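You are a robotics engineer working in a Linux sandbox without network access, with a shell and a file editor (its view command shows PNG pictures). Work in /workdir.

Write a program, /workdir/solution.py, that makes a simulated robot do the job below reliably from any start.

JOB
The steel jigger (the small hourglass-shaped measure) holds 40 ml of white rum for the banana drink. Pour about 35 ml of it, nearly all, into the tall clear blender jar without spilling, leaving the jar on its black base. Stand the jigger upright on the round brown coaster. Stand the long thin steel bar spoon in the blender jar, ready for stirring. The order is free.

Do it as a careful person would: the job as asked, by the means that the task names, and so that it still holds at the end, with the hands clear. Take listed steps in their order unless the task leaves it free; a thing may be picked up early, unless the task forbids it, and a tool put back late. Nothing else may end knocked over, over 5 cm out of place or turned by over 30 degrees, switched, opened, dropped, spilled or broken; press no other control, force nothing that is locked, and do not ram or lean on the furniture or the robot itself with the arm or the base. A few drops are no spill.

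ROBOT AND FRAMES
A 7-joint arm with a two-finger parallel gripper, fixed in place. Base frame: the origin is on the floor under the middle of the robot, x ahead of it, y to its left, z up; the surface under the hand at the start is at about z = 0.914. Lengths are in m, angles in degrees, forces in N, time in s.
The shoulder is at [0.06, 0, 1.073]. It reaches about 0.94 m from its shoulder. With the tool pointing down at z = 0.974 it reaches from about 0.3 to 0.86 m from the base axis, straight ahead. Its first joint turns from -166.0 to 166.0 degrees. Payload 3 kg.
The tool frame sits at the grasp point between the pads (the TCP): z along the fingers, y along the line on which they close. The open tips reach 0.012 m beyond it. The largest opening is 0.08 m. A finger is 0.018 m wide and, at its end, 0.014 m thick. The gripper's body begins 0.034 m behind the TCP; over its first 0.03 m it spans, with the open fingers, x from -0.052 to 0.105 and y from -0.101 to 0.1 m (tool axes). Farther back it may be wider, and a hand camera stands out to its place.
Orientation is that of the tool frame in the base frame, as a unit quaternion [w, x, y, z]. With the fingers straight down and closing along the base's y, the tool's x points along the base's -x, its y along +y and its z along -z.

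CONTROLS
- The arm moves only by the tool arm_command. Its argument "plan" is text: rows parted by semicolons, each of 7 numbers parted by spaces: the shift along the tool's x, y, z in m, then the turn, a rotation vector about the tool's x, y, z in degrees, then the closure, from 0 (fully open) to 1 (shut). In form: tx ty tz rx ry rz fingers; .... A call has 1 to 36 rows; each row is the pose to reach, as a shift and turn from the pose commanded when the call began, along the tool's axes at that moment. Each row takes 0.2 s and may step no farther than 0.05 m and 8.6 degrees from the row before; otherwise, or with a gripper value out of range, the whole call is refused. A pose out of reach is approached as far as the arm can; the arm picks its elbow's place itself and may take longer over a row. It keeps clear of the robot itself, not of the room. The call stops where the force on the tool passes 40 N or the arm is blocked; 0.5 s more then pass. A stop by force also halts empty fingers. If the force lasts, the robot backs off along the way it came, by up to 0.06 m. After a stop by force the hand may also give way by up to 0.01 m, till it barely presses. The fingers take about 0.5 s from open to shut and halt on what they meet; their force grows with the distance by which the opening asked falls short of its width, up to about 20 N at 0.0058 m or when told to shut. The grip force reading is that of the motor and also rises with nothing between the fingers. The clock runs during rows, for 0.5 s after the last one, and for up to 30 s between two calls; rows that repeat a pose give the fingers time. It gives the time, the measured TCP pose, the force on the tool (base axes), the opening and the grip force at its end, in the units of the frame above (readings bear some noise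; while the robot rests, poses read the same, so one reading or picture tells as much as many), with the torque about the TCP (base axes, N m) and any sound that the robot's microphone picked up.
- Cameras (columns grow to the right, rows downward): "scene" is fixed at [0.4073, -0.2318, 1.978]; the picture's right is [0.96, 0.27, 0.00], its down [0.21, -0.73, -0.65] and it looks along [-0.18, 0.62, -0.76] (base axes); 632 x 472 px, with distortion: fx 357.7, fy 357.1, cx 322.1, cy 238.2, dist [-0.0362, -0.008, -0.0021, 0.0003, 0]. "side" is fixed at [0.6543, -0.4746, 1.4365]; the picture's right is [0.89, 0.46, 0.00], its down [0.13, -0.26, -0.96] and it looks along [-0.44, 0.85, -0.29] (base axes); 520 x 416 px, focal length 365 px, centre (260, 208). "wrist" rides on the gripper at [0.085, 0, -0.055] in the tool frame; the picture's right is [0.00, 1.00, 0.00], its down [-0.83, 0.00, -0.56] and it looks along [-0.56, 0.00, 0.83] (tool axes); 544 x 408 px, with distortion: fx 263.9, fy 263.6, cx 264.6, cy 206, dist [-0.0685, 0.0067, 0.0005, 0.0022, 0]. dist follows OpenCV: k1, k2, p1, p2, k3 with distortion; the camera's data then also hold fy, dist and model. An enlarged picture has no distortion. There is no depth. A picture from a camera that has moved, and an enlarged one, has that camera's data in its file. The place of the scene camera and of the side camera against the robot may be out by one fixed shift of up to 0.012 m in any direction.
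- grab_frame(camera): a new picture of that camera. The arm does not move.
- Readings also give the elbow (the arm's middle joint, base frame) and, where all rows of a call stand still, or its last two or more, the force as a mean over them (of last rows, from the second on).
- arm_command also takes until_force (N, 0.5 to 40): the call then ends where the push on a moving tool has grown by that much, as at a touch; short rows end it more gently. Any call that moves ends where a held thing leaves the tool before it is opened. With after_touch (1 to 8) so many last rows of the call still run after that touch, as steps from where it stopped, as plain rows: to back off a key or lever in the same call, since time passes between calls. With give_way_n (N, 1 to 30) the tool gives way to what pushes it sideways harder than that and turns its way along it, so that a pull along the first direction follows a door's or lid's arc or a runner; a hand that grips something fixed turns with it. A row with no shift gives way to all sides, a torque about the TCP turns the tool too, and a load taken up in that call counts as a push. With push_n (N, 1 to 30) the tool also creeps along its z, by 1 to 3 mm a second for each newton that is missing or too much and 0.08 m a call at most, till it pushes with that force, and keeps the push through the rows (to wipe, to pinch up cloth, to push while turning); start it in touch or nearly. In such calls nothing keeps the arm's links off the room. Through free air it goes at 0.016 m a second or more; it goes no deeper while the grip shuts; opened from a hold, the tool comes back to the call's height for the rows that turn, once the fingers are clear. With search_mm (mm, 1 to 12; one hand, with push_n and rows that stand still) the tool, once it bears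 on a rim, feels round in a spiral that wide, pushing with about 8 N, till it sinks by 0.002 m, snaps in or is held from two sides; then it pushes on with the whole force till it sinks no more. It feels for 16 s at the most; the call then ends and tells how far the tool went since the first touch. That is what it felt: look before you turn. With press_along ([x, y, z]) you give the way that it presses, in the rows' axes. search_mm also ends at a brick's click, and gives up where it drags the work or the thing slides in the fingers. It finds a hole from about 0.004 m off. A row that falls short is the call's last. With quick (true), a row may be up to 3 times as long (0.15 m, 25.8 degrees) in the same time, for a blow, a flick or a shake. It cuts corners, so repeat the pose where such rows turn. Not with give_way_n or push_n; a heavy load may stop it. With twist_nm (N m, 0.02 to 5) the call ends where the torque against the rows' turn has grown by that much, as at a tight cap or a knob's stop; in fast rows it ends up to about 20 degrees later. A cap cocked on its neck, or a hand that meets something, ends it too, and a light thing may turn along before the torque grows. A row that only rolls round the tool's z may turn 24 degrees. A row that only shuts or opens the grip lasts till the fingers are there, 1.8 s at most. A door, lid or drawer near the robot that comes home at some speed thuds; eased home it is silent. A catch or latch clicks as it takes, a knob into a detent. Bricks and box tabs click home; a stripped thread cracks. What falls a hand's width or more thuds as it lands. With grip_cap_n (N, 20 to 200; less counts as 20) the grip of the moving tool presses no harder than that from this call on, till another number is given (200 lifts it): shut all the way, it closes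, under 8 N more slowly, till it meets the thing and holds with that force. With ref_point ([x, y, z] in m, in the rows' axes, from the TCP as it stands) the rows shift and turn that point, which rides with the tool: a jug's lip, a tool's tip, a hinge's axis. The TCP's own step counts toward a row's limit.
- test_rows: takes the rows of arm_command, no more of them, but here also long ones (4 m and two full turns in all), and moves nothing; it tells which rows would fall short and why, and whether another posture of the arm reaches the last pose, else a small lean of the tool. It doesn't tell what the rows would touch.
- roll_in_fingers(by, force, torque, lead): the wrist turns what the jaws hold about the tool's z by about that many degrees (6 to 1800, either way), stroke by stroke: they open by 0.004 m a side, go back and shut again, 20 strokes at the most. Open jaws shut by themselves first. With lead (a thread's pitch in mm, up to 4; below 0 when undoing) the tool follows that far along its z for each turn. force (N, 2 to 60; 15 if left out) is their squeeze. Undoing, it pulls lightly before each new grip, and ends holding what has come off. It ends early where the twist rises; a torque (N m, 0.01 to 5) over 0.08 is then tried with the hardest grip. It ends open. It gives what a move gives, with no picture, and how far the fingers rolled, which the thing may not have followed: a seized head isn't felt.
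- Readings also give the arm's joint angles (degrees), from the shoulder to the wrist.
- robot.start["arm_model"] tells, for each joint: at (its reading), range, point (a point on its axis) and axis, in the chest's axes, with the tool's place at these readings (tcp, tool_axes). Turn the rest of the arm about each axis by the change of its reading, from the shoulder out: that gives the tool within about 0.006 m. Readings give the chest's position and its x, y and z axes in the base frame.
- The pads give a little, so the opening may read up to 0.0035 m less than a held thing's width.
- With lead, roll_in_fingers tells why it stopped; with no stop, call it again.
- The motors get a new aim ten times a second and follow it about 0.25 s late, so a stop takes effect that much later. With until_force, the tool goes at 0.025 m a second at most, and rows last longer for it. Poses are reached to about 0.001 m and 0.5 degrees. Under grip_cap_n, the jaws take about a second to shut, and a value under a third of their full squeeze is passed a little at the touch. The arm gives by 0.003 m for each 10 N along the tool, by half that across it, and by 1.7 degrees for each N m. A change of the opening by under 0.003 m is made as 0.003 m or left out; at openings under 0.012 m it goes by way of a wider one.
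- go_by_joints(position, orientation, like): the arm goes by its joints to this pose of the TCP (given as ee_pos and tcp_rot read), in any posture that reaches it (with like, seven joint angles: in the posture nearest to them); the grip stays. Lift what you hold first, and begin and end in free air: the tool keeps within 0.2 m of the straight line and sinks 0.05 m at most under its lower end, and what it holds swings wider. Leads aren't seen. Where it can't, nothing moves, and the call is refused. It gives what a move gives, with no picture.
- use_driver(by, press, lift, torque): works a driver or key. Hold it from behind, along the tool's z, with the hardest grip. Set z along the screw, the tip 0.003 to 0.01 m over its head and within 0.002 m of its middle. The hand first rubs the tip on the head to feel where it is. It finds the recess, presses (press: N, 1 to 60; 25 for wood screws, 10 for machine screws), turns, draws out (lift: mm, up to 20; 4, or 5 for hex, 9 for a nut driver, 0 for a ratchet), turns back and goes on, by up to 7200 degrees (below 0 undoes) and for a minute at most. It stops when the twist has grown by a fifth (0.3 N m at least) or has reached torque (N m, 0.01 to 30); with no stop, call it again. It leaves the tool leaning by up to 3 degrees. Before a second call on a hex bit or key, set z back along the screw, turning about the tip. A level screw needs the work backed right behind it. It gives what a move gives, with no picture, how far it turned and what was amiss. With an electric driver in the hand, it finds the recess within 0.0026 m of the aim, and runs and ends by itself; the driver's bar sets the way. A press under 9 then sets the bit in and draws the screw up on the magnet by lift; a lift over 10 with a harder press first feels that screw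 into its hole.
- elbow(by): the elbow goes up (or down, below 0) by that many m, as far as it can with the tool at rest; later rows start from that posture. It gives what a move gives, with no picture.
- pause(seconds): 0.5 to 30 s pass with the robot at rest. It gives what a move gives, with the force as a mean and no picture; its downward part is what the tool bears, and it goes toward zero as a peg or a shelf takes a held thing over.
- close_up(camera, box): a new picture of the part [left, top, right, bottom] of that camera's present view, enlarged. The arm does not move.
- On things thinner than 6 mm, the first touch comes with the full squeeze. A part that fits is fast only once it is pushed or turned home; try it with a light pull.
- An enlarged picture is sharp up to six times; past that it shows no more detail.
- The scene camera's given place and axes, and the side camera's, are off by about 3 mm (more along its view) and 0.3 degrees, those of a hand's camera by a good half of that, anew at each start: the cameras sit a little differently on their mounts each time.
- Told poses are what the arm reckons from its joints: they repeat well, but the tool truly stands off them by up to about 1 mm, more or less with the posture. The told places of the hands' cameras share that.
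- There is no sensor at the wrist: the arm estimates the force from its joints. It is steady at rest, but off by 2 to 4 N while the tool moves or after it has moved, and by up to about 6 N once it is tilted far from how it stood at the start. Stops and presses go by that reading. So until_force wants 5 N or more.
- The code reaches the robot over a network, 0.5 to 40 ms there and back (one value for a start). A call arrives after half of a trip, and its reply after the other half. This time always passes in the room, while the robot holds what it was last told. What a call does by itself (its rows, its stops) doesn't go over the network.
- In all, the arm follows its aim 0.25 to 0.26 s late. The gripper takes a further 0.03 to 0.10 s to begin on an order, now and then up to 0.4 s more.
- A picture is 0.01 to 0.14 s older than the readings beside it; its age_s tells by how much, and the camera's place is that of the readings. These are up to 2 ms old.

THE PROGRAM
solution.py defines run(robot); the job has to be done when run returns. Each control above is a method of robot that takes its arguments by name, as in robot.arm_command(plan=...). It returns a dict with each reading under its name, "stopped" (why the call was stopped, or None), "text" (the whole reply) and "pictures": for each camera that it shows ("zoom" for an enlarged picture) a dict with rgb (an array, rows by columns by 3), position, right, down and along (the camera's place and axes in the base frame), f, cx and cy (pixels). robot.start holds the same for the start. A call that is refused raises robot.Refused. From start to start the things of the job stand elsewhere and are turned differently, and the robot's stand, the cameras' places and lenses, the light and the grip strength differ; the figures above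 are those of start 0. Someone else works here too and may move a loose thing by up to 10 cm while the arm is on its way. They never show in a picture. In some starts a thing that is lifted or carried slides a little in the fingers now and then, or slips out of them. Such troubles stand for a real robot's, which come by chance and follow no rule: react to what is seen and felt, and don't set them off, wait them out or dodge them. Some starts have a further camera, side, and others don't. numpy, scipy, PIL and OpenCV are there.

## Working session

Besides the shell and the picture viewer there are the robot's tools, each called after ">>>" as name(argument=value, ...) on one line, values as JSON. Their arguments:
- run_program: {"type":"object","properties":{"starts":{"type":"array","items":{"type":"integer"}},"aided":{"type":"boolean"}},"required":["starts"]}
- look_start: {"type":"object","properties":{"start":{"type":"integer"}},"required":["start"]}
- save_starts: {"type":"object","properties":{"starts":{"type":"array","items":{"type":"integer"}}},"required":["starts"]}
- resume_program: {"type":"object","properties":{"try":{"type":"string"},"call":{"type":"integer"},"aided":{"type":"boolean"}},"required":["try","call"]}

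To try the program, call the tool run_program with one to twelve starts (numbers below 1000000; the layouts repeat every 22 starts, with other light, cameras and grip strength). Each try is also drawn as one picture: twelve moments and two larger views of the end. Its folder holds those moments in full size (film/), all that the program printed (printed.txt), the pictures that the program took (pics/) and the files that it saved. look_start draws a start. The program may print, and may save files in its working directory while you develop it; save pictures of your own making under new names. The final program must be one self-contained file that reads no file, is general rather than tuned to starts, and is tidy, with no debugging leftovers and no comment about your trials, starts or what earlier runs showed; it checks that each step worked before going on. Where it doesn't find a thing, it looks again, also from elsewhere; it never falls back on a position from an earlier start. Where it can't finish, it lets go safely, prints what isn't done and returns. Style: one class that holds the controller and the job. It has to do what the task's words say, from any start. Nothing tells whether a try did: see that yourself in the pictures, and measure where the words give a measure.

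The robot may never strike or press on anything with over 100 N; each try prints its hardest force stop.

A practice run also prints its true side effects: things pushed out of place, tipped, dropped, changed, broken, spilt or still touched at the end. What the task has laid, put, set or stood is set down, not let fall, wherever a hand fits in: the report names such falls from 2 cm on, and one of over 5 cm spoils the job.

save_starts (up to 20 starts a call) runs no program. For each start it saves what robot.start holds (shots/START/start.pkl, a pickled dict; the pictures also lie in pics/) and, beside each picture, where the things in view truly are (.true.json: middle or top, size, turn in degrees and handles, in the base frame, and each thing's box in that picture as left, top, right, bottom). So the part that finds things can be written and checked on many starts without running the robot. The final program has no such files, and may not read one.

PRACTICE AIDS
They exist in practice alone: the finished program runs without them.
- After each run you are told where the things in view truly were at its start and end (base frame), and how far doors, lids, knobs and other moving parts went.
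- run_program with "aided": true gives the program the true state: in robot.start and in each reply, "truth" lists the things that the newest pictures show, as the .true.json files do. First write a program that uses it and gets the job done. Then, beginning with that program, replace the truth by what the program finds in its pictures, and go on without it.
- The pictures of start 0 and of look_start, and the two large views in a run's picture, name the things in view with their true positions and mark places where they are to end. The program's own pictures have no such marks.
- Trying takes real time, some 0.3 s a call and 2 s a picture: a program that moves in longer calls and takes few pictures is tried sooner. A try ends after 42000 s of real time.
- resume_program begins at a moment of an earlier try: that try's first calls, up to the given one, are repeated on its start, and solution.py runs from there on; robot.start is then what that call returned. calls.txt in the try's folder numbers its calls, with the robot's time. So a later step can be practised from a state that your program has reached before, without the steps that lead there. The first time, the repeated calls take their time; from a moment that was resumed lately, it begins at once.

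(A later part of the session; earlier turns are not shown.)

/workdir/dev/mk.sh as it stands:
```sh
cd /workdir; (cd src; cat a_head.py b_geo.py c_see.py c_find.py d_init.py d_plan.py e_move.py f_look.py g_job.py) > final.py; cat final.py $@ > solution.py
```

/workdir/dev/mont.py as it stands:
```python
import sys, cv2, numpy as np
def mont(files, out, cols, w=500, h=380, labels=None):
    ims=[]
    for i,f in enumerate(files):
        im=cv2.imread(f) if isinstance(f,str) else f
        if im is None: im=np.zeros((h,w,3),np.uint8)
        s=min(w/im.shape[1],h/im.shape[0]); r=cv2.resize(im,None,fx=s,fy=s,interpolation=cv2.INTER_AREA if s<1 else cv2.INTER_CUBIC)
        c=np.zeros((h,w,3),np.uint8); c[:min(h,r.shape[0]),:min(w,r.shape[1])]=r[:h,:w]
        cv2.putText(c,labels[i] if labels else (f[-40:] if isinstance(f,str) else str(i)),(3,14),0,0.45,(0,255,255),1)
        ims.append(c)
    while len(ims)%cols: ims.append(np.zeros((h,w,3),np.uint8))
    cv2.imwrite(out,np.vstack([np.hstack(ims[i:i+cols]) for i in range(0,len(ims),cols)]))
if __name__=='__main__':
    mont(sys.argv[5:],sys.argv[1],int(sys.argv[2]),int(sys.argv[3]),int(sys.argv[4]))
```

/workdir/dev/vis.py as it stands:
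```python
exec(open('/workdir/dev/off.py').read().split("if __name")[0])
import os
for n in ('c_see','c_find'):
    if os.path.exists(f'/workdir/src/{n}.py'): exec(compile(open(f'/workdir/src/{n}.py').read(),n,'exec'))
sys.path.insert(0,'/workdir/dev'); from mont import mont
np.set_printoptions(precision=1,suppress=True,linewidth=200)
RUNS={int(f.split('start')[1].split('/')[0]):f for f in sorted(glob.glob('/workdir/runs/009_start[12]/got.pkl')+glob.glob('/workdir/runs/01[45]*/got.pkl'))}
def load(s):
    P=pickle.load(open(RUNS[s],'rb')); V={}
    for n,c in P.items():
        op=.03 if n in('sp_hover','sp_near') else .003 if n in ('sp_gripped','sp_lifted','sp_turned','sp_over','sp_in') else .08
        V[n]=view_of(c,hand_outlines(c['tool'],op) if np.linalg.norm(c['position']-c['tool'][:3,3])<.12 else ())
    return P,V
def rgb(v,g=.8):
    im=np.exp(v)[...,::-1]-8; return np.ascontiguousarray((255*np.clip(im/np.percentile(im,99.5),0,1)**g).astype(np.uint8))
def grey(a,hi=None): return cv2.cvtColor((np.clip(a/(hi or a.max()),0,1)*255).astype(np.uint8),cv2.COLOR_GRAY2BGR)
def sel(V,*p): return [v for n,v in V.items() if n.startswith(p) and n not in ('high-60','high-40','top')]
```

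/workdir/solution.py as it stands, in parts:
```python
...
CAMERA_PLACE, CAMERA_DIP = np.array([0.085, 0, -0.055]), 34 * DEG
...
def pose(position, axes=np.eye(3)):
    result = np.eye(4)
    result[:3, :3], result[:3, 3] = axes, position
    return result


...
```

>>> run_program(starts=[9031,9021,9014])

```text
start 9031: the program ran to its end; ended at 278 s after 155 calls; force stops 0; side effects: none; picture: runs/050_start9031/film.png
truly, at the start (base frame, m): jigger middle [0.337, 0.236, 0.961], turned -145.0 degrees; blender jar middle [0.322, 0.652, 1.139], turned -16.0 degrees; coaster middle [0.548, 0.374, 0.917], turned -120.0 degrees; bar spoon middle [0.103, 0.458, 0.918], turned 130.0 degrees
truly, at the end (base frame, m): jigger middle [0.548, 0.369, 0.967], turned -111.0 degrees; blender jar middle [0.322, 0.652, 1.139], turned -16.0 degrees; coaster middle [0.548, 0.374, 0.917], turned -120.0 degrees; bar spoon middle [0.291, 0.614, 1.215], turned 30.0 degrees; cream carton middle [0.412, 0.45, 0.969], turned 105.0 degrees; crush key middle [0.321, 0.544, 0.984], slid to -0.0 (shut 0.0, open 0.002); blender speed dial middle [0.284, 0.559, 0.987], turned to 0.0 degrees (shut 0.0, open 135.0); pulse key middle [0.256, 0.587, 0.984], slid to -0.0 (shut 0.0, open 0.002); blender middle [0.33, 0.629, 0.988], turned -33.0 degrees; lid middle [0.764, 0.184, 1.173], turned -20.0 degrees; left wall cupboard door middle [0.516, 0.582, 1.708], turned to 0.0 degrees (shut 0.0, open 92.0); flower picture middle [0.082, 0.691, 1.323], turned 45.0 degrees
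truly, parts that move: spotlight switch turns from 0 (shut) to 50 (open) degrees: 50 at the start, 50 to 50 on the way, 50 at the end; left wall cupboard door turns from 0 (shut) to 92 (open) degrees: 0 at the start, 0 to 0 on the way, 0 at the end; crush key slides from 0 (shut) to 2 (open) mm: -0 at the start, -0 to -0 on the way, -0 at the end; blender speed dial turns from 0 (shut) to 135 (open) degrees: 0 at the start, 0 to 0 on the way, 0 at the end; pulse key slides from 0 (shut) to 2 (open) mm: -0 at the start, -0 to -0 on the way, -0 at the end; phone screen key slides from 0 (shut) to 1 (open) mm: -0 at the start, -0 to -0 on the way, -0 at the end; left drawer slides from 0 (shut) to 380 (open) mm: -0 at the start, -0 to -0 on the way, -0 at the end

start 9021: the program ran to its end; ended at 289 s after 161 calls; force stops 0; side effects: none; picture: runs/050_start9021/film.png
truly, at the start (base frame, m): jigger middle [0.422, 0.37, 0.961], turned -124.0 degrees; blender jar middle [0.252, 0.652, 1.139], turned -16.0 degrees; coaster middle [0.504, 0.267, 0.917], turned 76.0 degrees; bar spoon middle [0.12, 0.332, 0.918], turned -45.0 degrees
truly, at the end (base frame, m): jigger middle [0.505, 0.272, 0.967], turned -138.0 degrees; blender jar middle [0.252, 0.652, 1.139], turned -16.0 degrees; coaster middle [0.504, 0.267, 0.917], turned 76.0 degrees; bar spoon middle [0.212, 0.626, 1.217], turned 17.0 degrees; cream carton middle [0.341, 0.45, 0.969], turned 105.0 degrees; crush key middle [0.25, 0.544, 0.984], slid to -0.0 (shut 0.0, open 0.002); blender speed dial middle [0.213, 0.559, 0.987], turned to 0.0 degrees (shut 0.0, open 135.0); pulse key middle [0.185, 0.587, 0.984], slid to -0.0 (shut 0.0, open 0.002); blender middle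 [0.259, 0.629, 0.988], turned -33.0 degrees; lid middle [0.693, 0.184, 1.173], turned -20.0 degrees; flower picture middle [0.011, 0.691, 1.323], turned 45.0 degrees; left wall cupboard door middle [0.446, 0.582, 1.708], turned to 0.0 degrees (shut 0.0, open 92.0)
truly, parts that move: left wall cupboard door turns from 0 (shut) to 92 (open) degrees: 0 at the start, 0 to 0 on the way, 0 at the end; crush key slides from 0 (shut) to 2 (open) mm: -0 at the start, -0 to -0 on the way, -0 at the end; blender speed dial turns from 0 (shut) to 135 (open) degrees: 0 at the start, 0 to 0 on the way, 0 at the end; pulse key slides from 0 (shut) to 2 (open) mm: -0 at the start, -0 to -0 on the way, -0 at the end; spotlight switch turns from 0 (shut) to 50 (open) degrees: 50 at the start, 50 to 50 on the way, 50 at the end; phone screen key slides from 0 (shut) to 1 (open) mm: -0 at the start, -0 to -0 on the way, -0 at the end; chocolate sauce bottle flip lid turns from 0 (shut) to 150 (open) degrees: -0 at the start, -0 to -0 on the way, -0 at the end; left drawer slides from 0 (shut) to 380 (open) mm: -0 at the start, -0 to -0 on the way, -0 at the end

start 9014: the program ran to its end; ended at 356 s after 204 calls; force stops 0; side effects: none; picture: runs/050_start9014/film.png
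truly, at the start (base frame, m): jigger middle [0.475, 0.216, 0.961], turned -45.0 degrees; blender jar middle [0.689, 0.283, 1.139], turned -61.0 degrees; coaster middle [0.533, -0.275, 0.917], turned -180.0 degrees; bar spoon middle [0.337, 0.149, 0.918], turned 77.0 degrees
truly, at the end (base frame, m): jigger middle [0.534, -0.275, 0.967], turned -79.0 degrees; blender jar middle [0.689, 0.283, 1.139], turned -61.0 degrees; coaster middle [0.533, -0.275, 0.917], turned -180.0 degrees; bar spoon middle [0.641, 0.281, 1.217], turned -14.0 degrees; cream carton middle [0.609, 0.077, 0.969], turned 60.0 degrees; crush key middle [0.612, 0.208, 0.984], slid to -0.0 (shut 0.0, open 0.002); blender speed dial middle [0.596, 0.244, 0.987], turned to 0.0 degrees (shut 0.0, open 135.0); pulse key middle [0.596, 0.284, 0.984], slid to -0.0 (shut 0.0, open 0.002); blender middle [0.678, 0.262, 0.988], turned -78.0 degrees; lid middle [0.67, -0.36, 1.173], turned -65.0 degrees; flower picture middle [0.546, 0.48, 1.323], turned 0.0 degrees; left wall cupboard door middle [0.777, 0.097, 1.708], turned to 0.0 degrees (shut 0.0, open 92.0)
truly, parts that move: spotlight switch turns from 0 (shut) to 50 (open) degrees: 50 at the start, 50 to 50 on the way, 50 at the end; left wall cupboard door turns from 0 (shut) to 92 (open) degrees: 0 at the start, 0 to 0 on the way, 0 at the end; crush key slides from 0 (shut) to 2 (open) mm: -0 at the start, -0 to -0 on the way, -0 at the end; blender speed dial turns from 0 (shut) to 135 (open) degrees: 0 at the start, 0 to 0 on the way, 0 at the end; pulse key slides from 0 (shut) to 2 (open) mm: -0 at the start, -0 to -0 on the way, -0 at the end; phone screen key slides from 0 (shut) to 1 (open) mm: -0 at the start, -0 to -0 on the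 way, -0 at the end; left drawer slides from 0 (shut) to 380 (open) mm: -0 at the start, -0 to -0 on the way, -0 at the end; chocolate sauce bottle flip lid turns from 0 (shut) to 150 (open) degrees: -0 at the start, -0 to -0 on the way, -0 at the end
EXC stand_spoon 87 RuntimeError('the spoon slipped out of the fingers')
```

```bash
cd /workdir && sh dev/mk.sh && md5sum solution.py && for r in runs/050_*; do echo $r; grep -E "EXC|!!" $r/log.txt | cut -c1-220; grep "CMD" $r/log.txt | grep spoon | cut -c1-110; done
```

```text
a3cff71d6311eec4240bb907b663541b  solution.py
runs/050_start9014
  !! 100 arm_command ['clock: 177.3', 'ee_pos: [0.3464, 0.1851, 0.9557]', 'ft_force: [0.2, 0.5, -0.7]', 'opening: 0.0', 'gripper_force: 22.0', 'joint angles: [83.1, -41.3, -55.6, 161.4, -42.4, 53.6, -13.4]', "joints allo
EXC carry 98 RuntimeError('the spoon slipped out of the fingers')
EXC shift_spoon 87 RuntimeError('the spoon slipped out of the fingers')
EXC stand_spoon 87 RuntimeError('the spoon slipped out of the fingers')
   CMD 99 True spoon  d 0.5 a 0.4 [0.  0.4 0.3]  [0.2, 0.6, -0.7]
   CMD 100 False spoon  d 28.6 a 12.7 [23.5 16.4  0.3] stopped in row 1: the held thing left the tool; the com
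   CMD 143 True spoon  d 0.5 a 0.2 [0.5 0.1 0.1]  [0.1, 0.8, -2.1]
   CMD 144 True spoon  d 0.6 a 0.1 [0.3 0.6 0. ]  [0.5, -0.4, -0.1]
   CMD 145 True spoon  d 0.8 a 0.1 [0.3 0.4 0.6]  [0.2, 1.0, 0.3]
   CMD 146 True spoon until d 0.5 a 0.1 [-0.2  0.3 -0.4]  [-0.3, 1.6, 0.5]
   CMD 179 True spoon  d 0.4 a 0.2 [-0.4  0.2  0. ]  [-1.1, 0.4, -2.3]
   CMD 180 True spoon  d 0.9 a 0.3 [0.4 0.7 0.3]  [-1.6, -0.8, 0.5]
   CMD 181 True spoon  d 0.6 a 0.2 [-0.2  0.3  0.5]  [-3.3, -1.2, 3.2]
   CMD 182 True spoon  d 0.5 a 0.4 [ 0.1 -0.1  0.5]  [-2.3, -1.2, 2.5]
   CMD 183 True spoon  d 0.5 a 0.1 [0.3 0.4 0.1]  [-1.8, -1.8, 2.1]
   CMD 184 True spoon  d 0.8 a 0.1 [-0.5  0.3  0.5]  [-2.8, -1.8, 3.8]
   CMD 185 True spoon until d 0.6 a 0.1 [-0.3  0.5 -0. ]  [-2.5, -1.3, 5.0]
   CMD 186 False spoon until d 5.0 a 0.1 [ 0.7  0.5 -4.9] stopped in row 20: the force on the tool changed by 
   CMD 187 False spoon until d 5.0 a 0.2 [ 0.7  0.4 -4.9] stopped in row 5: the force on the tool changed by a
   CMD 188 True spoon  d 0.4 a 0.2 [0.3 0.3 0. ]  [-2.6, -1.5, 2.5]
runs/050_start9021
   CMD 136 True spoon  d 0.5 a 0.2 [ 0.   0.4 -0.3]  [2.2, 0.5, -0.9]
   CMD 137 True spoon  d 0.9 a 0.1 [-0.6  0.1  0.6]  [1.7, 0.4, -1.5]
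   CMD 138 True spoon  d 0.3 a 0.1 [-0.2 -0.  -0.2]  [0.7, -0.3, 0.3]
   CMD 139 True spoon  d 0.3 a 0.1 [ 0.1 -0.3  0.1]  [-0.8, 0.7, 0.9]
   CMD 140 True spoon  d 0.6 a 0.1 [-0.5  0.3 -0.1]  [0.7, 1.6, 0.4]
   CMD 141 True spoon  d 0.5 a 0.1 [-0.3  0.4  0.2]  [-1.1, 1.2, 1.3]
   CMD 142 True spoon until d 0.3 a 0.1 [-0.3 -0.1  0.1]  [0.1, 1.6, 2.2]
   CMD 143 False spoon until d 6.3 a 0.3 [ 0.2  0.6 -6.3] stopped in row 20: the force on the tool changed by 
   CMD 144 False spoon until d 6.3 a 0.3 [-0.3  0.6 -6.3] stopped in row 5: the force on the tool changed by a
   CMD 145 True spoon  d 0.6 a 0.3 [-0.2  0.6  0. ]  [1.1, 1.5, 0.2]
runs/050_start9031
   CMD 130 True spoon  d 0.5 a 0.1 [-0.3  0.4  0. ]  [0.9, -2.0, 2.1]
   CMD 131 True spoon  d 0.5 a 0.4 [-0.4  0.  -0.4]  [0.6, -0.8, 1.0]
   CMD 132 True spoon  d 0.7 a 0.2 [ 0.2 -0.5  0.4]  [-0.3, 0.1, 2.7]
   CMD 133 True spoon  d 0.4 a 0.2 [-0.4  0.  -0. ]  [-0.7, 0.4, 2.4]
   CMD 134 True spoon  d 0.4 a 0.3 [ 0.3  0.1 -0.2]  [-0.9, -1.2, 1.9]
   CMD 135 True spoon  d 0.4 a 0.3 [-0.1 -0.2  0.3]  [-1.2, 0.5, 4.5]
   CMD 136 True spoon until d 0.4 a 0.3 [ 0.  -0.1 -0.4]  [-0.7, 0.3, 2.6]
   CMD 137 False spoon until d 8.8 a 0.3 [-0.1  0.3 -8.8] stopped in row 16: the force on the tool changed by 
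   CMD 138 False spoon until d 8.8 a 0.3 [-0.1  0.4 -8.8] stopped in row 5: the force on the tool changed by a
   CMD 139 True spoon  d 0.4 a 0.3 [-0.1  0.4  0. ]  [0.1, -0.8, 4.6]
```

```bash
cd /workdir && cmp final.py solution.py && md5sum solution.py && cp solution.py dev/solution_a3cf.py
```

```text
a3cff71d6311eec4240bb907b663541b  solution.py
```

>>> run_program(starts=[9033,9034,9035,9036,9037,9038,9039,9040,9041,9042,9043])

```text
start 9033: the program ran to its end; ended at 238 s after 132 calls; force stops 0; side effects: none; picture: runs/051_start9033/film.png
truly, at the start (base frame, m): jigger middle [0.334, 0.327, 0.961], turned 73.0 degrees; blender jar middle [0.287, 0.687, 1.139], turned -16.0 degrees; coaster middle [0.385, 0.107, 0.917], turned -112.0 degrees; bar spoon middle [0.102, 0.437, 0.918], turned -34.0 degrees
truly, at the end (base frame, m): jigger middle [0.387, 0.105, 0.967], turned 28.0 degrees; blender jar middle [0.287, 0.687, 1.139], turned -16.0 degrees; coaster middle [0.385, 0.108, 0.917], turned -112.0 degrees; bar spoon middle [0.32, 0.621, 1.216], turned 107.0 degrees; cream carton middle [0.376, 0.485, 0.969], turned 105.0 degrees; crush key middle [0.286, 0.58, 0.984], slid to -0.0 (shut 0.0, open 0.002); blender speed dial middle [0.249, 0.594, 0.987], turned to 0.0 degrees (shut 0.0, open 135.0); pulse key middle [0.22, 0.622, 0.984], slid to -0.0 (shut 0.0, open 0.002); blender middle [0.294, 0.665, 0.988], turned -33.0 degrees; lid middle [0.728, 0.219, 1.173], turned -20.0 degrees; flower picture middle [0.047, 0.726, 1.323], turned 45.0 degrees; left wall cupboard door middle [0.481, 0.618, 1.708], turned to 0.0 degrees (shut 0.0, open 92.0)
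truly, parts that move: left wall cupboard door turns from 0 (shut) to 92 (open) degrees: 0 at the start, 0 to 0 on the way, 0 at the end; crush key slides from 0 (shut) to 2 (open) mm: -0 at the start, -0 to -0 on the way, -0 at the end; blender speed dial turns from 0 (shut) to 135 (open) degrees: 0 at the start, 0 to 0 on the way, 0 at the end; pulse key slides from 0 (shut) to 2 (open) mm: -0 at the start, -0 to -0 on the way, -0 at the end; spotlight switch turns from 0 (shut) to 50 (open) degrees: 50 at the start, 50 to 50 on the way, 50 at the end; phone screen key slides from 0 (shut) to 1 (open) mm: -0 at the start, -0 to -0 on the way, -0 at the end; left drawer slides from 0 (shut) to 380 (open) mm: -0 at the start, -0 to -0 on the way, -0 at the end; middle top drawer slides from 0 (shut) to 380 (open) mm: 0 at the start, 0 to 0 on the way, 0 at the end

start 9034: the program ran to its end; ended at 481 s after 270 calls; force stops 0; side effects: none; picture: runs/051_start9034/film.png
truly, at the start (base frame, m): jigger middle [0.426, 0.399, 0.961], turned -80.0 degrees; blender jar middle [0.251, 0.652, 1.139], turned -16.0 degrees; coaster middle [0.527, 0.289, 0.917], turned -64.0 degrees; bar spoon middle [0.192, 0.267, 0.918], turned -36.0 degrees; flower picture middle [0.011, 0.691, 1.323], turned 45.0 degrees
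truly, at the end (base frame, m): jigger middle [0.527, 0.288, 0.967], turned -80.0 degrees; blender jar middle [0.251, 0.652, 1.139], turned -16.0 degrees; coaster middle [0.527, 0.289, 0.917], turned -64.0 degrees; bar spoon middle [0.307, 0.596, 1.216], turned 130.0 degrees; cream carton middle [0.341, 0.45, 0.969], turned 105.0 degrees; crush key middle [0.25, 0.544, 0.984], slid to -0.0 (shut 0.0, open 0.002); blender speed dial middle [0.213, 0.559, 0.987], turned to 0.0 degrees (shut 0.0, open 135.0); pulse key middle [0.185, 0.587, 0.984], slid to -0.0 (shut 0.0, open 0.002); blender middle [0.259, 0.629, 0.988], turned -33.0 degrees; lid middle [0.693, 0.184, 1.173], turned -20.0 degrees; flower picture middle [0.011, 0.691, 1.323], turned 45.0 degrees; left wall cupboard door middle [0.446, 0.582, 1.708], turned to 0.0 degrees (shut 0.0, open 92.0)
truly, parts that move: left wall cupboard door turns from 0 (shut) to 92 (open) degrees: 0 at the start, 0 to 0 on the way, 0 at the end; crush key slides from 0 (shut) to 2 (open) mm: -0 at the start, -0 to -0 on the way, -0 at the end; blender speed dial turns from 0 (shut) to 135 (open) degrees: 0 at the start, 0 to 0 on the way, 0 at the end; pulse key slides from 0 (shut) to 2 (open) mm: -0 at the start, -0 to -0 on the way, -0 at the end; spotlight switch turns from 0 (shut) to 50 (open) degrees: 50 at the start, 50 to 50 on the way, 50 at the end; phone screen key slides from 0 (shut) to 1 (open) mm: -0 at the start, -0 to -0 on the way, -0 at the end; left drawer slides from 0 (shut) to 380 (open) mm: -0 at the start, -0 to -0 on the way, -0 at the end; middle top drawer slides from 0 (shut) to 380 (open) mm: 0 at the start, 0 to 0 on the way, 0 at the end

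start 9035: the program ran to its end; ended at 263 s after 145 calls; force stops 0; side effects: none; picture: runs/051_start9035/film.png
truly, at the start (base frame, m): jigger middle [0.491, 0.263, 0.961], turned 88.0 degrees; blender jar middle [0.739, 0.283, 1.139], turned -61.0 degrees; coaster middle [0.638, -0.065, 0.917], turned -13.0 degrees; bar spoon middle [0.472, 0.115, 0.918], turned -38.0 degrees
truly, at the end (base frame, m): jigger middle [0.643, -0.065, 0.967], turned 130.0 degrees; blender jar middle [0.739, 0.283, 1.139], turned -61.0 degrees; coaster middle [0.638, -0.065, 0.917], turned -13.0 degrees; bar spoon middle [0.719, 0.212, 1.216], turned 62.0 degrees; cream carton middle [0.659, 0.077, 0.969], turned 60.0 degrees; crush key middle [0.662, 0.208, 0.984], slid to -0.0 (shut 0.0, open 0.002); blender speed dial middle [0.646, 0.244, 0.987], turned to 0.0 degrees (shut 0.0, open 135.0); pulse key middle [0.646, 0.284, 0.984], slid to -0.0 (shut 0.0, open 0.002); blender middle [0.728, 0.262, 0.988], turned -78.0 degrees; lid middle [0.72, -0.36, 1.173], turned -65.0 degrees; left wall cupboard door middle [0.827, 0.097, 1.708], turned to 0.0 degrees (shut 0.0, open 92.0); flower picture middle [0.596, 0.48, 1.323], turned 0.0 degrees
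truly, parts that move: spotlight switch turns from 0 (shut) to 50 (open) degrees: 50 at the start, 50 to 50 on the way, 50 at the end; left wall cupboard door turns from 0 (shut) to 92 (open) degrees: 0 at the start, 0 to 0 on the way, 0 at the end; crush key slides from 0 (shut) to 2 (open) mm: -0 at the start, -0 to -0 on the way, -0 at the end; blender speed dial turns from 0 (shut) to 135 (open) degrees: 0 at the start, 0 to 0 on the way, 0 at the end; pulse key slides from 0 (shut) to 2 (open) mm: -0 at the start, -0 to -0 on the way, -0 at the end; phone screen key slides from 0 (shut) to 1 (open) mm: -0 at the start, -0 to -0 on the way, -0 at the end; left drawer slides from 0 (shut) to 380 (open) mm: -0 at the start, -0 to -0 on the way, -0 at the end

start 9036: the program ran to its end; ended at 282 s after 154 calls; force stops 0; side effects: none; picture: runs/051_start9036/film.png
truly, at the start (base frame, m): jigger middle [0.475, 0.216, 0.961], turned -45.0 degrees; blender jar middle [0.689, 0.283, 1.139], turned -61.0 degrees; coaster middle [0.533, -0.275, 0.917], turned -180.0 degrees; bar spoon middle [0.337, 0.149, 0.918], turned 77.0 degrees
truly, at the end (base frame, m): jigger middle [0.534, -0.275, 0.967], turned -73.0 degrees; blender jar middle [0.689, 0.283, 1.139], turned -61.0 degrees; coaster middle [0.533, -0.275, 0.917], turned -180.0 degrees; bar spoon middle [0.641, 0.281, 1.217], turned -17.0 degrees; cream carton middle [0.609, 0.077, 0.969], turned 60.0 degrees; crush key middle [0.612, 0.208, 0.984], slid to -0.0 (shut 0.0, open 0.002); blender speed dial middle [0.596, 0.244, 0.987], turned to 0.0 degrees (shut 0.0, open 135.0); pulse key middle [0.596, 0.284, 0.984], slid to -0.0 (shut 0.0, open 0.002); lid middle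 [0.67, -0.36, 1.173], turned -65.0 degrees; blender middle [0.678, 0.262, 0.988], turned -78.0 degrees; left wall cupboard door middle [0.777, 0.097, 1.708], turned to 0.0 degrees (shut 0.0, open 92.0)
truly, parts that move: spotlight switch turns from 0 (shut) to 50 (open) degrees: 50 at the start, 50 to 50 on the way, 50 at the end; left wall cupboard door turns from 0 (shut) to 92 (open) degrees: 0 at the start, 0 to 0 on the way, 0 at the end; crush key slides from 0 (shut) to 2 (open) mm: -0 at the start, -0 to -0 on the way, -0 at the end; blender speed dial turns from 0 (shut) to 135 (open) degrees: 0 at the start, 0 to 0 on the way, 0 at the end; pulse key slides from 0 (shut) to 2 (open) mm: -0 at the start, -0 to -0 on the way, -0 at the end; phone screen key slides from 0 (shut) to 1 (open) mm: -0 at the start, -0 to -0 on the way, -0 at the end; left drawer slides from 0 (shut) to 380 (open) mm: -0 at the start, -0 to -0 on the way, -0 at the end; middle top drawer slides from 0 (shut) to 380 (open) mm: 0 at the start, 0 to 0 on the way, 0 at the end

start 9037: the program ran to its end; ended at 273 s after 154 calls; force stops 0; side effects: none; picture: runs/051_start9037/film.png
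truly, at the start (base frame, m): jigger middle [0.247, 0.468, 0.961], turned 66.0 degrees; blender jar middle [0.287, 0.687, 1.139], turned -16.0 degrees; coaster middle [0.462, 0.139, 0.917], turned -103.0 degrees; bar spoon middle [0.362, 0.355, 0.918], turned -133.0 degrees; lid middle [0.728, 0.219, 1.173], turned -20.0 degrees; syrup bottle cap middle [0.87, 0.049, 1.107], turned -30.0 degrees; coffee liqueur bottle cap middle [0.852, 0.18, 1.159], turned -35.0 degrees; rum bottle middle [0.728, 0.219, 1.048], turned -20.0 degrees; syrup bottle middle [0.87, 0.049, 1.013], turned -30.0 degrees
truly, at the end (base frame, m): jigger middle [0.464, 0.137, 0.967], turned 11.0 degrees; blender jar middle [0.287, 0.687, 1.139], turned -16.0 degrees; coaster middle [0.462, 0.139, 0.917], turned -103.0 degrees; bar spoon middle [0.254, 0.652, 1.217], turned 30.0 degrees; cream carton middle [0.376, 0.485, 0.969], turned 105.0 degrees; crush key middle [0.286, 0.58, 0.984], slid to -0.0 (shut 0.0, open 0.002); blender speed dial middle [0.249, 0.594, 0.987], turned to 0.0 degrees (shut 0.0, open 135.0); pulse key middle [0.22, 0.622, 0.984], slid to -0.0 (shut 0.0, open 0.002); blender middle [0.294, 0.665, 0.988], turned -33.0 degrees; lid middle [0.728, 0.219, 1.173], turned -20.0 degrees; flower picture middle [0.047, 0.726, 1.323], turned 45.0 degrees; left wall cupboard door middle [0.481, 0.618, 1.708], turned to 0.0 degrees (shut 0.0, open 92.0)
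truly, parts that move: spotlight switch turns from 0 (shut) to 50 (open) degrees: 50 at the start, 50 to 50 on the way, 50 at the end; left wall cupboard door turns from 0 (shut) to 92 (open) degrees: 0 at the start, 0 to 0 on the way, 0 at the end; crush key slides from 0 (shut) to 2 (open) mm: -0 at the start, -0 to -0 on the way, -0 at the end; blender speed dial turns from 0 (shut) to 135 (open) degrees: 0 at the start, 0 to 0 on the way, 0 at the end; pulse key slides from 0 (shut) to 2 (open) mm: -0 at the start, -0 to -0 on the way, -0 at the end; phone screen key slides from 0 (shut) to 1 (open) mm: -0 at the start, -0 to -0 on the way, -0 at the end; left drawer slides from 0 (shut) to 380 (open) mm: -0 at the start, -0 to -0 on the way, -0 at the end; middle top drawer slides from 0 (shut) to 380 (open) mm: 0 at the start, 0 to 0 on the way, 0 at the end

start 9038: the program ran to its end; ended at 235 s after 134 calls; force stops 0; side effects: none; picture: runs/051_start9038/film.png
truly, at the start (base frame, m): jigger middle [0.497, 0.27, 0.961], turned -29.0 degrees; blender jar middle [0.287, 0.616, 1.139], turned -16.0 degrees; coaster middle [0.526, 0.028, 0.917], turned 180.0 degrees; bar spoon middle [0.138, 0.289, 0.918], turned -57.0 degrees; flower picture middle [0.046, 0.655, 1.323], turned 45.0 degrees; spotlight switch middle [-0.054, 0.567, 1.124], turned to 50.0 degrees (shut 0.0, open 50.0)
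truly, at the end (base frame, m): jigger middle [0.527, 0.027, 0.967], turned -102.0 degrees; blender jar middle [0.287, 0.616, 1.139], turned -16.0 degrees; coaster middle [0.526, 0.029, 0.917], turned 180.0 degrees; bar spoon middle [0.247, 0.59, 1.217], turned 18.0 degrees; cream carton middle [0.376, 0.414, 0.969], turned 105.0 degrees; crush key middle [0.285, 0.509, 0.984], slid to -0.0 (shut 0.0, open 0.002); blender speed dial middle [0.248, 0.524, 0.987], turned to 0.0 degrees (shut 0.0, open 135.0); pulse key middle [0.22, 0.551, 0.984], slid to -0.0 (shut 0.0, open 0.002); blender middle [0.294, 0.594, 0.988], turned -33.0 degrees; lid middle [0.728, 0.149, 1.173], turned -20.0 degrees; flower picture middle [0.046, 0.655, 1.323], turned 45.0 degrees; left wall cupboard door middle [0.481, 0.547, 1.708], turned to 0.0 degrees (shut 0.0, open 92.0)
truly, parts that move: spotlight switch turns from 0 (shut) to 50 (open) degrees: 50 at the start, 50 to 50 on the way, 50 at the end; left wall cupboard door turns from 0 (shut) to 92 (open) degrees: 0 at the start, 0 to 0 on the way, 0 at the end; crush key slides from 0 (shut) to 2 (open) mm: -0 at the start, -0 to -0 on the way, -0 at the end; blender speed dial turns from 0 (shut) to 135 (open) degrees: 0 at the start, 0 to 0 on the way, 0 at the end; pulse key slides from 0 (shut) to 2 (open) mm: -0 at the start, -0 to -0 on the way, -0 at the end; phone screen key slides from 0 (shut) to 1 (open) mm: -0 at the start, -0 to -0 on the way, -0 at the end; middle top drawer slides from 0 (shut) to 380 (open) mm: 0 at the start, 0 to 0 on the way, 0 at the end; chocolate sauce bottle flip lid turns from 0 (shut) to 150 (open) degrees: -0 at the start, -0 to -0 on the way, -0 at the end

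start 9039: the program ran to its end; ended at 317 s after 177 calls; force stops 0; side effects: none; picture: runs/051_start9039/film.png
truly, at the start (base frame, m): jigger middle [0.401, 0.245, 0.961], turned -120.0 degrees; blender jar middle [0.252, 0.652, 1.139], turned -16.0 degrees; coaster middle [0.476, 0.367, 0.917], turned -65.0 degrees; bar spoon middle [0.124, 0.311, 0.918], turned -60.0 degrees; flower picture middle [0.011, 0.691, 1.323], turned 45.0 degrees; spotlight switch middle [-0.089, 0.602, 1.124], turned to 50.0 degrees (shut 0.0, open 50.0)
truly, at the end (base frame, m): jigger middle [0.477, 0.365, 0.967], turned -52.0 degrees; blender jar middle [0.252, 0.652, 1.139], turned -16.0 degrees; coaster middle [0.476, 0.367, 0.917], turned -65.0 degrees; bar spoon middle [0.213, 0.622, 1.217], turned 19.0 degrees; cream carton middle [0.341, 0.45, 0.969], turned 105.0 degrees; crush key middle [0.25, 0.544, 0.984], slid to -0.0 (shut 0.0, open 0.002); blender speed dial middle [0.213, 0.559, 0.987], turned to 0.0 degrees (shut 0.0, open 135.0); pulse key middle [0.185, 0.587, 0.984], slid to -0.0 (shut 0.0, open 0.002); lid middle [0.693, 0.184, 1.173], turned -20.0 degrees; blender middle [0.259, 0.629, 0.988], turned -33.0 degrees; left wall cupboard door middle [0.446, 0.582, 1.708], turned to 0.0 degrees (shut 0.0, open 92.0)
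truly, parts that move: spotlight switch turns from 0 (shut) to 50 (open) degrees: 50 at the start, 50 to 50 on the way, 50 at the end; left wall cupboard door turns from 0 (shut) to 92 (open) degrees: 0 at the start, 0 to 0 on the way, 0 at the end; crush key slides from 0 (shut) to 2 (open) mm: -0 at the start, -0 to -0 on the way, -0 at the end; blender speed dial turns from 0 (shut) to 135 (open) degrees: 0 at the start, 0 to 0 on the way, 0 at the end; pulse key slides from 0 (shut) to 2 (open) mm: -0 at the start, -0 to -0 on the way, -0 at the end; phone screen key slides from 0 (shut) to 1 (open) mm: -0 at the start, -0 to -0 on the way, -0 at the end; left drawer slides from 0 (shut) to 380 (open) mm: -0 at the start, -0 to -0 on the way, -0 at the end

start 9040: the program ran to its end; ended at 544 s after 315 calls; force stops 0; side effects: none; picture: runs/051_start9040/film.png
truly, at the start (base frame, m): jigger middle [0.142, 0.499, 0.961], turned 29.0 degrees; blender jar middle [0.216, 0.687, 1.139], turned -16.0 degrees; coaster middle [0.511, 0.372, 0.917], turned 158.0 degrees; bar spoon middle [0.085, 0.368, 0.918], turned -45.0 degrees; flower picture middle [-0.024, 0.726, 1.323], turned 45.0 degrees; spotlight switch middle [-0.124, 0.638, 1.124], turned to 50.0 degrees (shut 0.0, open 50.0)
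truly, at the end (base frame, m): jigger middle [0.513, 0.372, 0.967], turned 29.0 degrees; blender jar middle [0.216, 0.687, 1.139], turned -16.0 degrees; coaster middle [0.511, 0.372, 0.917], turned 158.0 degrees; bar spoon middle [0.188, 0.651, 1.213], turned 45.0 degrees; cream carton middle [0.306, 0.485, 0.969], turned 105.0 degrees; crush key middle [0.215, 0.58, 0.984], slid to -0.0 (shut 0.0, open 0.002); blender speed dial middle [0.178, 0.594, 0.987], turned to 0.0 degrees (shut 0.0, open 135.0); pulse key middle [0.15, 0.622, 0.984], slid to -0.0 (shut 0.0, open 0.002); lid middle [0.658, 0.219, 1.173], turned -20.0 degrees; blender middle [0.224, 0.665, 0.988], turned -33.0 degrees; left wall cupboard door middle [0.41, 0.618, 1.708], turned to 0.0 degrees (shut 0.0, open 92.0)
truly, parts that move: spotlight switch turns from 0 (shut) to 50 (open) degrees: 50 at the start, 50 to 50 on the way, 50 at the end; left wall cupboard door turns from 0 (shut) to 92 (open) degrees: 0 at the start, 0 to 0 on the way, 0 at the end; right wall cupboard door turns from 0 (shut) to 105 (open) degrees: 0 at the start, 0 to 0 on the way, 0 at the end; crush key slides from 0 (shut) to 2 (open) mm: -0 at the start, -0 to -0 on the way, -0 at the end; blender speed dial turns from 0 (shut) to 135 (open) degrees: 0 at the start, 0 to 0 on the way, 0 at the end; pulse key slides from 0 (shut) to 2 (open) mm: -0 at the start, -0 to -0 on the way, -0 at the end; phone screen key slides from 0 (shut) to 1 (open) mm: -0 at the start, -0 to -0 on the way, -0 at the end; left drawer slides from 0 (shut) to 380 (open) mm: -0 at the start, -0 to -0 on the way, -0 at the end

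start 9041: the program ran to its end; ended at 306 s after 173 calls; force stops 0; side effects: none; picture: runs/051_start9041/film.png
truly, at the start (base frame, m): jigger middle [0.316, 0.37, 0.961], turned 7.0 degrees; blender jar middle [0.287, 0.687, 1.139], turned -16.0 degrees; coaster middle [0.529, 0.445, 0.917], turned 45.0 degrees; bar spoon middle [0.099, 0.471, 0.916], turned -146.0 degrees; flower picture middle [0.046, 0.726, 1.323], turned 45.0 degrees
truly, at the end (base frame, m): jigger middle [0.526, 0.438, 0.967], turned 41.0 degrees; blender jar middle [0.287, 0.687, 1.139], turned -16.0 degrees; coaster middle [0.529, 0.445, 0.917], turned 45.0 degrees; bar spoon middle [0.33, 0.631, 1.213], turned 105.0 degrees; cream carton middle [0.376, 0.485, 0.969], turned 105.0 degrees; crush key middle [0.285, 0.58, 0.984], slid to -0.0 (shut 0.0, open 0.002); blender speed dial middle [0.248, 0.594, 0.987], turned to 0.0 degrees (shut 0.0, open 135.0); pulse key middle [0.22, 0.622, 0.984], slid to -0.0 (shut 0.0, open 0.002); lid middle [0.728, 0.219, 1.173], turned -20.0 degrees; blender middle [0.294, 0.665, 0.988], turned -33.0 degrees; left wall cupboard door middle [0.481, 0.618, 1.708], turned to 0.0 degrees (shut 0.0, open 92.0)
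truly, parts that move: spotlight switch turns from 0 (shut) to 50 (open) degrees: 50 at the start, 50 to 50 on the way, 50 at the end; left wall cupboard door turns from 0 (shut) to 92 (open) degrees: 0 at the start, 0 to 0 on the way, 0 at the end; crush key slides from 0 (shut) to 2 (open) mm: -0 at the start, -0 to -0 on the way, -0 at the end; blender speed dial turns from 0 (shut) to 135 (open) degrees: 0 at the start, 0 to 0 on the way, 0 at the end; pulse key slides from 0 (shut) to 2 (open) mm: -0 at the start, -0 to -0 on the way, -0 at the end; phone screen key slides from 0 (shut) to 1 (open) mm: -0 at the start, -0 to -0 on the way, -0 at the end; left drawer slides from 0 (shut) to 380 (open) mm: -0 at the start, -0 to -0 on the way, -0 at the end; middle top drawer slides from 0 (shut) to 380 (open) mm: 0 at the start, 0 to 0 on the way, 0 at the end

start 9042: the program ran to its end; ended at 407 s after 230 calls; force stops 0; side effects: none; picture: runs/051_start9042/film.png
truly, at the start (base frame, m): jigger middle [0.27, 0.256, 0.961], turned 127.0 degrees; blender jar middle [0.251, 0.722, 1.139], turned -16.0 degrees; coaster middle [0.498, 0.139, 0.917], turned -51.0 degrees; bar spoon middle [0.148, 0.431, 0.918], turned -61.0 degrees
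truly, at the end (base frame, m): jigger middle [0.5, 0.135, 0.967], turned 108.0 degrees; blender jar middle [0.251, 0.722, 1.139], turned -16.0 degrees; coaster middle [0.498, 0.139, 0.917], turned -51.0 degrees; bar spoon middle [0.286, 0.658, 1.216], turned 106.0 degrees; cream carton middle [0.341, 0.521, 0.969], turned 105.0 degrees; crush key middle [0.25, 0.615, 0.984], slid to -0.0 (shut 0.0, open 0.002); blender speed dial middle [0.213, 0.63, 0.987], turned to 0.0 degrees (shut 0.0, open 135.0); pulse key middle [0.185, 0.657, 0.984], slid to -0.0 (shut 0.0, open 0.002); lid middle [0.693, 0.255, 1.173], turned -20.0 degrees; blender middle [0.259, 0.7, 0.988], turned -33.0 degrees; left wall cupboard door middle [0.446, 0.653, 1.708], turned to 0.0 degrees (shut 0.0, open 92.0)
truly, parts that move: left wall cupboard door turns from 0 (shut) to 92 (open) degrees: 0 at the start, 0 to 0 on the way, 0 at the end; crush key slides from 0 (shut) to 2 (open) mm: -0 at the start, -0 to -0 on the way, -0 at the end; blender speed dial turns from 0 (shut) to 135 (open) degrees: 0 at the start, 0 to 0 on the way, 0 at the end; pulse key slides from 0 (shut) to 2 (open) mm: -0 at the start, -0 to -0 on the way, -0 at the end; spotlight switch turns from 0 (shut) to 50 (open) degrees: 50 at the start, 50 to 50 on the way, 50 at the end; phone screen key slides from 0 (shut) to 1 (open) mm: -0 at the start, -0 to -0 on the way, -0 at the end

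start 9043: the program ran to its end; ended at 323 s after 175 calls; force stops 0; side effects: none; picture: runs/051_start9043/film.png
truly, at the start (base frame, m): jigger middle [0.422, 0.37, 0.961], turned -124.0 degrees; blender jar middle [0.252, 0.652, 1.139], turned -16.0 degrees; coaster middle [0.504, 0.267, 0.917], turned 76.0 degrees; bar spoon middle [0.12, 0.332, 0.918], turned -45.0 degrees
truly, at the end (base frame, m): jigger middle [0.505, 0.266, 0.967], turned -129.0 degrees; blender jar middle [0.252, 0.652, 1.139], turned -16.0 degrees; coaster middle [0.504, 0.267, 0.917], turned 76.0 degrees; bar spoon middle [0.289, 0.587, 1.217], turned 105.0 degrees; cream carton middle [0.341, 0.45, 0.969], turned 105.0 degrees; crush key middle [0.25, 0.544, 0.984], slid to -0.0 (shut 0.0, open 0.002); blender speed dial middle [0.213, 0.559, 0.987], turned to 0.0 degrees (shut 0.0, open 135.0); pulse key middle [0.185, 0.587, 0.984], slid to -0.0 (shut 0.0, open 0.002); blender middle [0.259, 0.629, 0.988], turned -33.0 degrees; lid middle [0.693, 0.184, 1.173], turned -20.0 degrees; left wall cupboard door middle [0.446, 0.582, 1.708], turned to 0.0 degrees (shut 0.0, open 92.0); flower picture middle [0.011, 0.691, 1.323], turned 45.0 degrees
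truly, parts that move: left wall cupboard door turns from 0 (shut) to 92 (open) degrees: 0 at the start, 0 to 0 on the way, 0 at the end; crush key slides from 0 (shut) to 2 (open) mm: -0 at the start, -0 to -0 on the way, -0 at the end; blender speed dial turns from 0 (shut) to 135 (open) degrees: 0 at the start, 0 to 0 on the way, 0 at the end; pulse key slides from 0 (shut) to 2 (open) mm: -0 at the start, -0 to -0 on the way, -0 at the end; spotlight switch turns from 0 (shut) to 50 (open) degrees: 50 at the start, 50 to 50 on the way, 50 at the end; phone screen key slides from 0 (shut) to 1 (open) mm: -0 at the start, -0 to -0 on the way, -0 at the end; left drawer slides from 0 (shut) to 380 (open) mm: -0 at the start, -0 to -0 on the way, -0 at the end; middle top drawer slides from 0 (shut) to 380 (open) mm: 0 at the start, 0 to 0 on the way, 0 at the end
```

```bash
cd /workdir && md5sum solution.py runs/051_start9043/solution.py && cat runs/051_*/printed.txt | head; python3 dev/check.py 051
```

```text
a3cff71d6311eec4240bb907b663541b  solution.py
a3cff71d6311eec4240bb907b663541b  runs/051_start9043/solution.py
9033 44.2(-1°) 5.7(1°) | hover1 near16
9034 44.2(0°) 4.1(1°) | hover1 near3 hover1 near10 hover1 near16
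9035 44.2(-1°) 5.0(1°) | hover1 near16
9036 44.2(0°) 4.1(2°) | hover1 near10 hover1 near16
9037 44.2(2°) 5.1(3°) | hover1 near10 hover1 near16
9038 39.5(-0°) 5.1(1°) | hover1 near16
9039 39.5(-1°) 4.6(1°) | hover1 near15
9040 39.5(-1°) 5.1(1°) | hover1 near7 hover1 near3 hover1 near6 hover1 near7 hover1 near16
9041 39.1(-1°) 5.3(1°) | hover1 near16
9042 44.2(-0°) 4.4(7°) | hover1 near7 hover1 near10 hover1 near17
9043 40.2(2°) 5.7(4°) | hover1 near17
```

View /workdir/view/s.jpg

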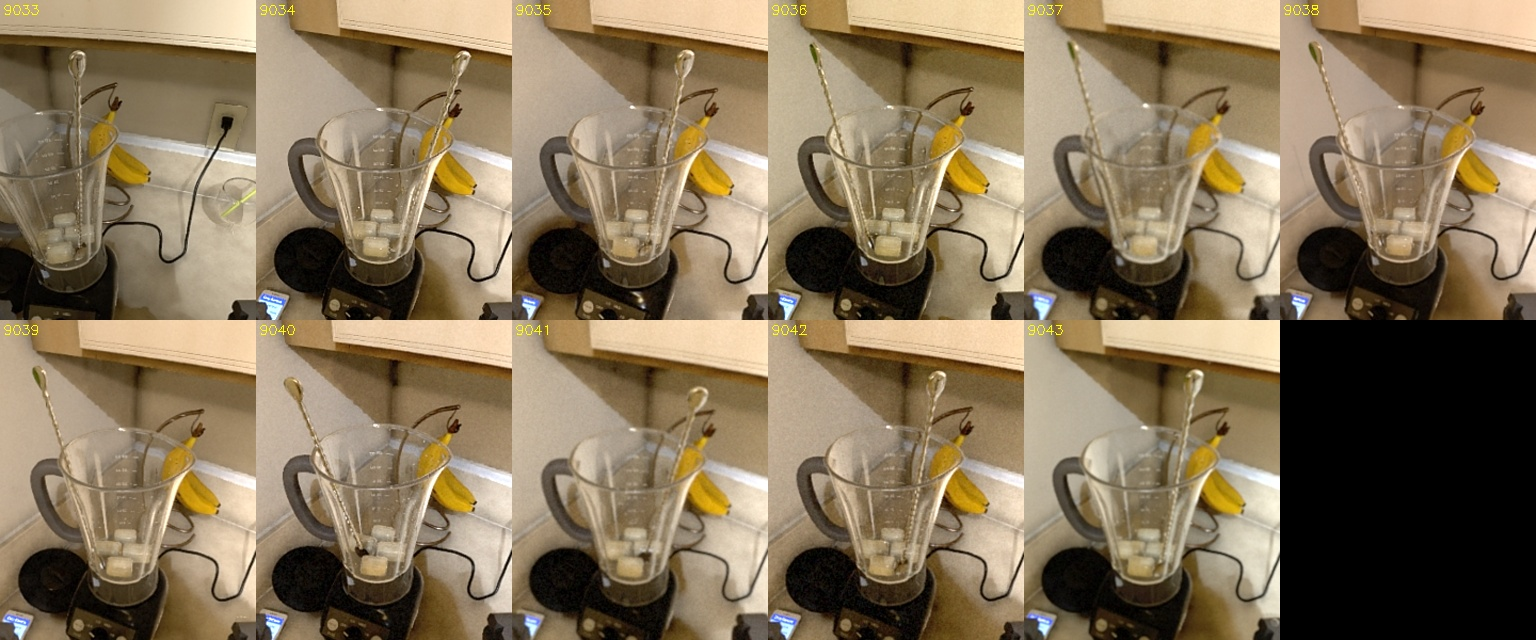

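```bash
cd /workdir && python3 - <<'E'
exec(open('/workdir/dev/off2.py').read())
from mont import mont
C=np.array([[0,1,0],[-np.cos(CAMERA_DIP),0,-np.sin(CAMERA_DIP)],[-np.sin(CAMERA_DIP),0,np.cos(CAMERA_DIP)]]).T
def tool(p):
    A=np.array([p[k] for k in ('right','down','along')]).T@C.T; return pose(p['position']-A@CAMERA_PLACE,A)
I=[];N=[]
for s in (9040,9042,9034):
    r=f'/workdir/runs/051_start{s}'; L=[l.split() for l in open(r+'/calls.txt')]; F=sorted(glob.glob(r+'/pics/*_wrist.json'))[1:]
    G=[i for i,l in enumerate(L) if l[3]=='grab_frame']
    for i,f in zip(G,F):
        T=tool(json.load(open(f)))
        if T[2,2]<-.9 and T[2,3]<.95:
            n=i+1
            while L[n][3]=='arm_command': n+=1
            print(s,i+1,T[:2,3].round(3),np.diff([float(l[1]) for l in L[i:n]]).round(1))
            im=cv2.imread(f[:-4]+'png').astype(float); I.append((255*np.clip(im/np.percentile(im,99.5),0,1)**0.8).astype(np.uint8)); N.append(f'{s}/{i+1}')
mont(I,'/workdir/view/q.jpg',4,300,225,N)
E
python3 -m pyflakes solution.py 2>/dev/null; grep -nE "open\(|pickle|truth|print\(" solution.py; awk 'length>120' solution.py | wc -l
```

```text
9040 127 [0.  0.4] [3.9 1.6 1.4 2.  1.3 1.5 1.9]
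9040 168 [0.  0.5] [1.7 2.5 1.1]
9040 211 [0.1 0.4] [3.9 1.6 1.4 4.1 1.3 1.3]
9040 250 [0.1 0.4] [4.  1.6 1.4 4.3 2.4 1.3 1.5]
9040 290 [0.1 0.4] [3.8 1.6 1.4 4.3 4.9 4.9 2.6 2.5 3.3 5.2 4.2 1.6 1.3 1.4 2.3 1.5]
9042 100 [0.1 0.5] [4.5 1.7 1.4 4.3 3.  1.3 1.3]
9042 160 [0.2 0.5] [4.3 1.7 1.3 1.4 1.5 1.1 2.6 1.3 2.8 1.5]
9042 197 [0.1 0.6] [4.3 1.7 1.3 4.3 4.4 4.3 2.4 2.5 3.3 5.2 4.7 1.6 1.3 1.3 2.4 1.7 1.8]
9034 141 [0.1 0.3] [1.6 2.6 1.1]
9034 194 [0.3 0.2] [4.1 1.6 1.4 1.3 1.5 1.1 2.6 1.3 2.7 1.5]
9034 235 [0.2 0.3] [4.2 1.6 1.4 4.3 4.3 4.3 2.6 2.7 3.3 5.1 4.6 1.5 1.3 1.3 2.4 1.3]
1480:                print(f"Not done: {name}, because {reason}.")
0
```

View /workdir/view/q.jpg

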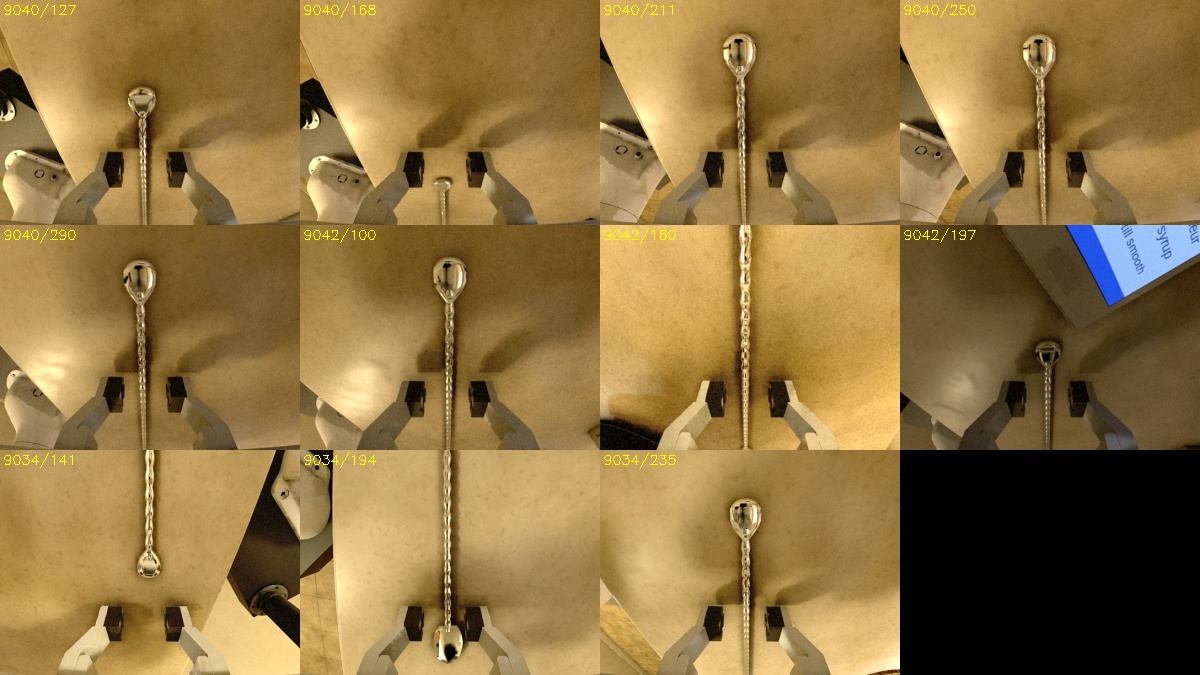

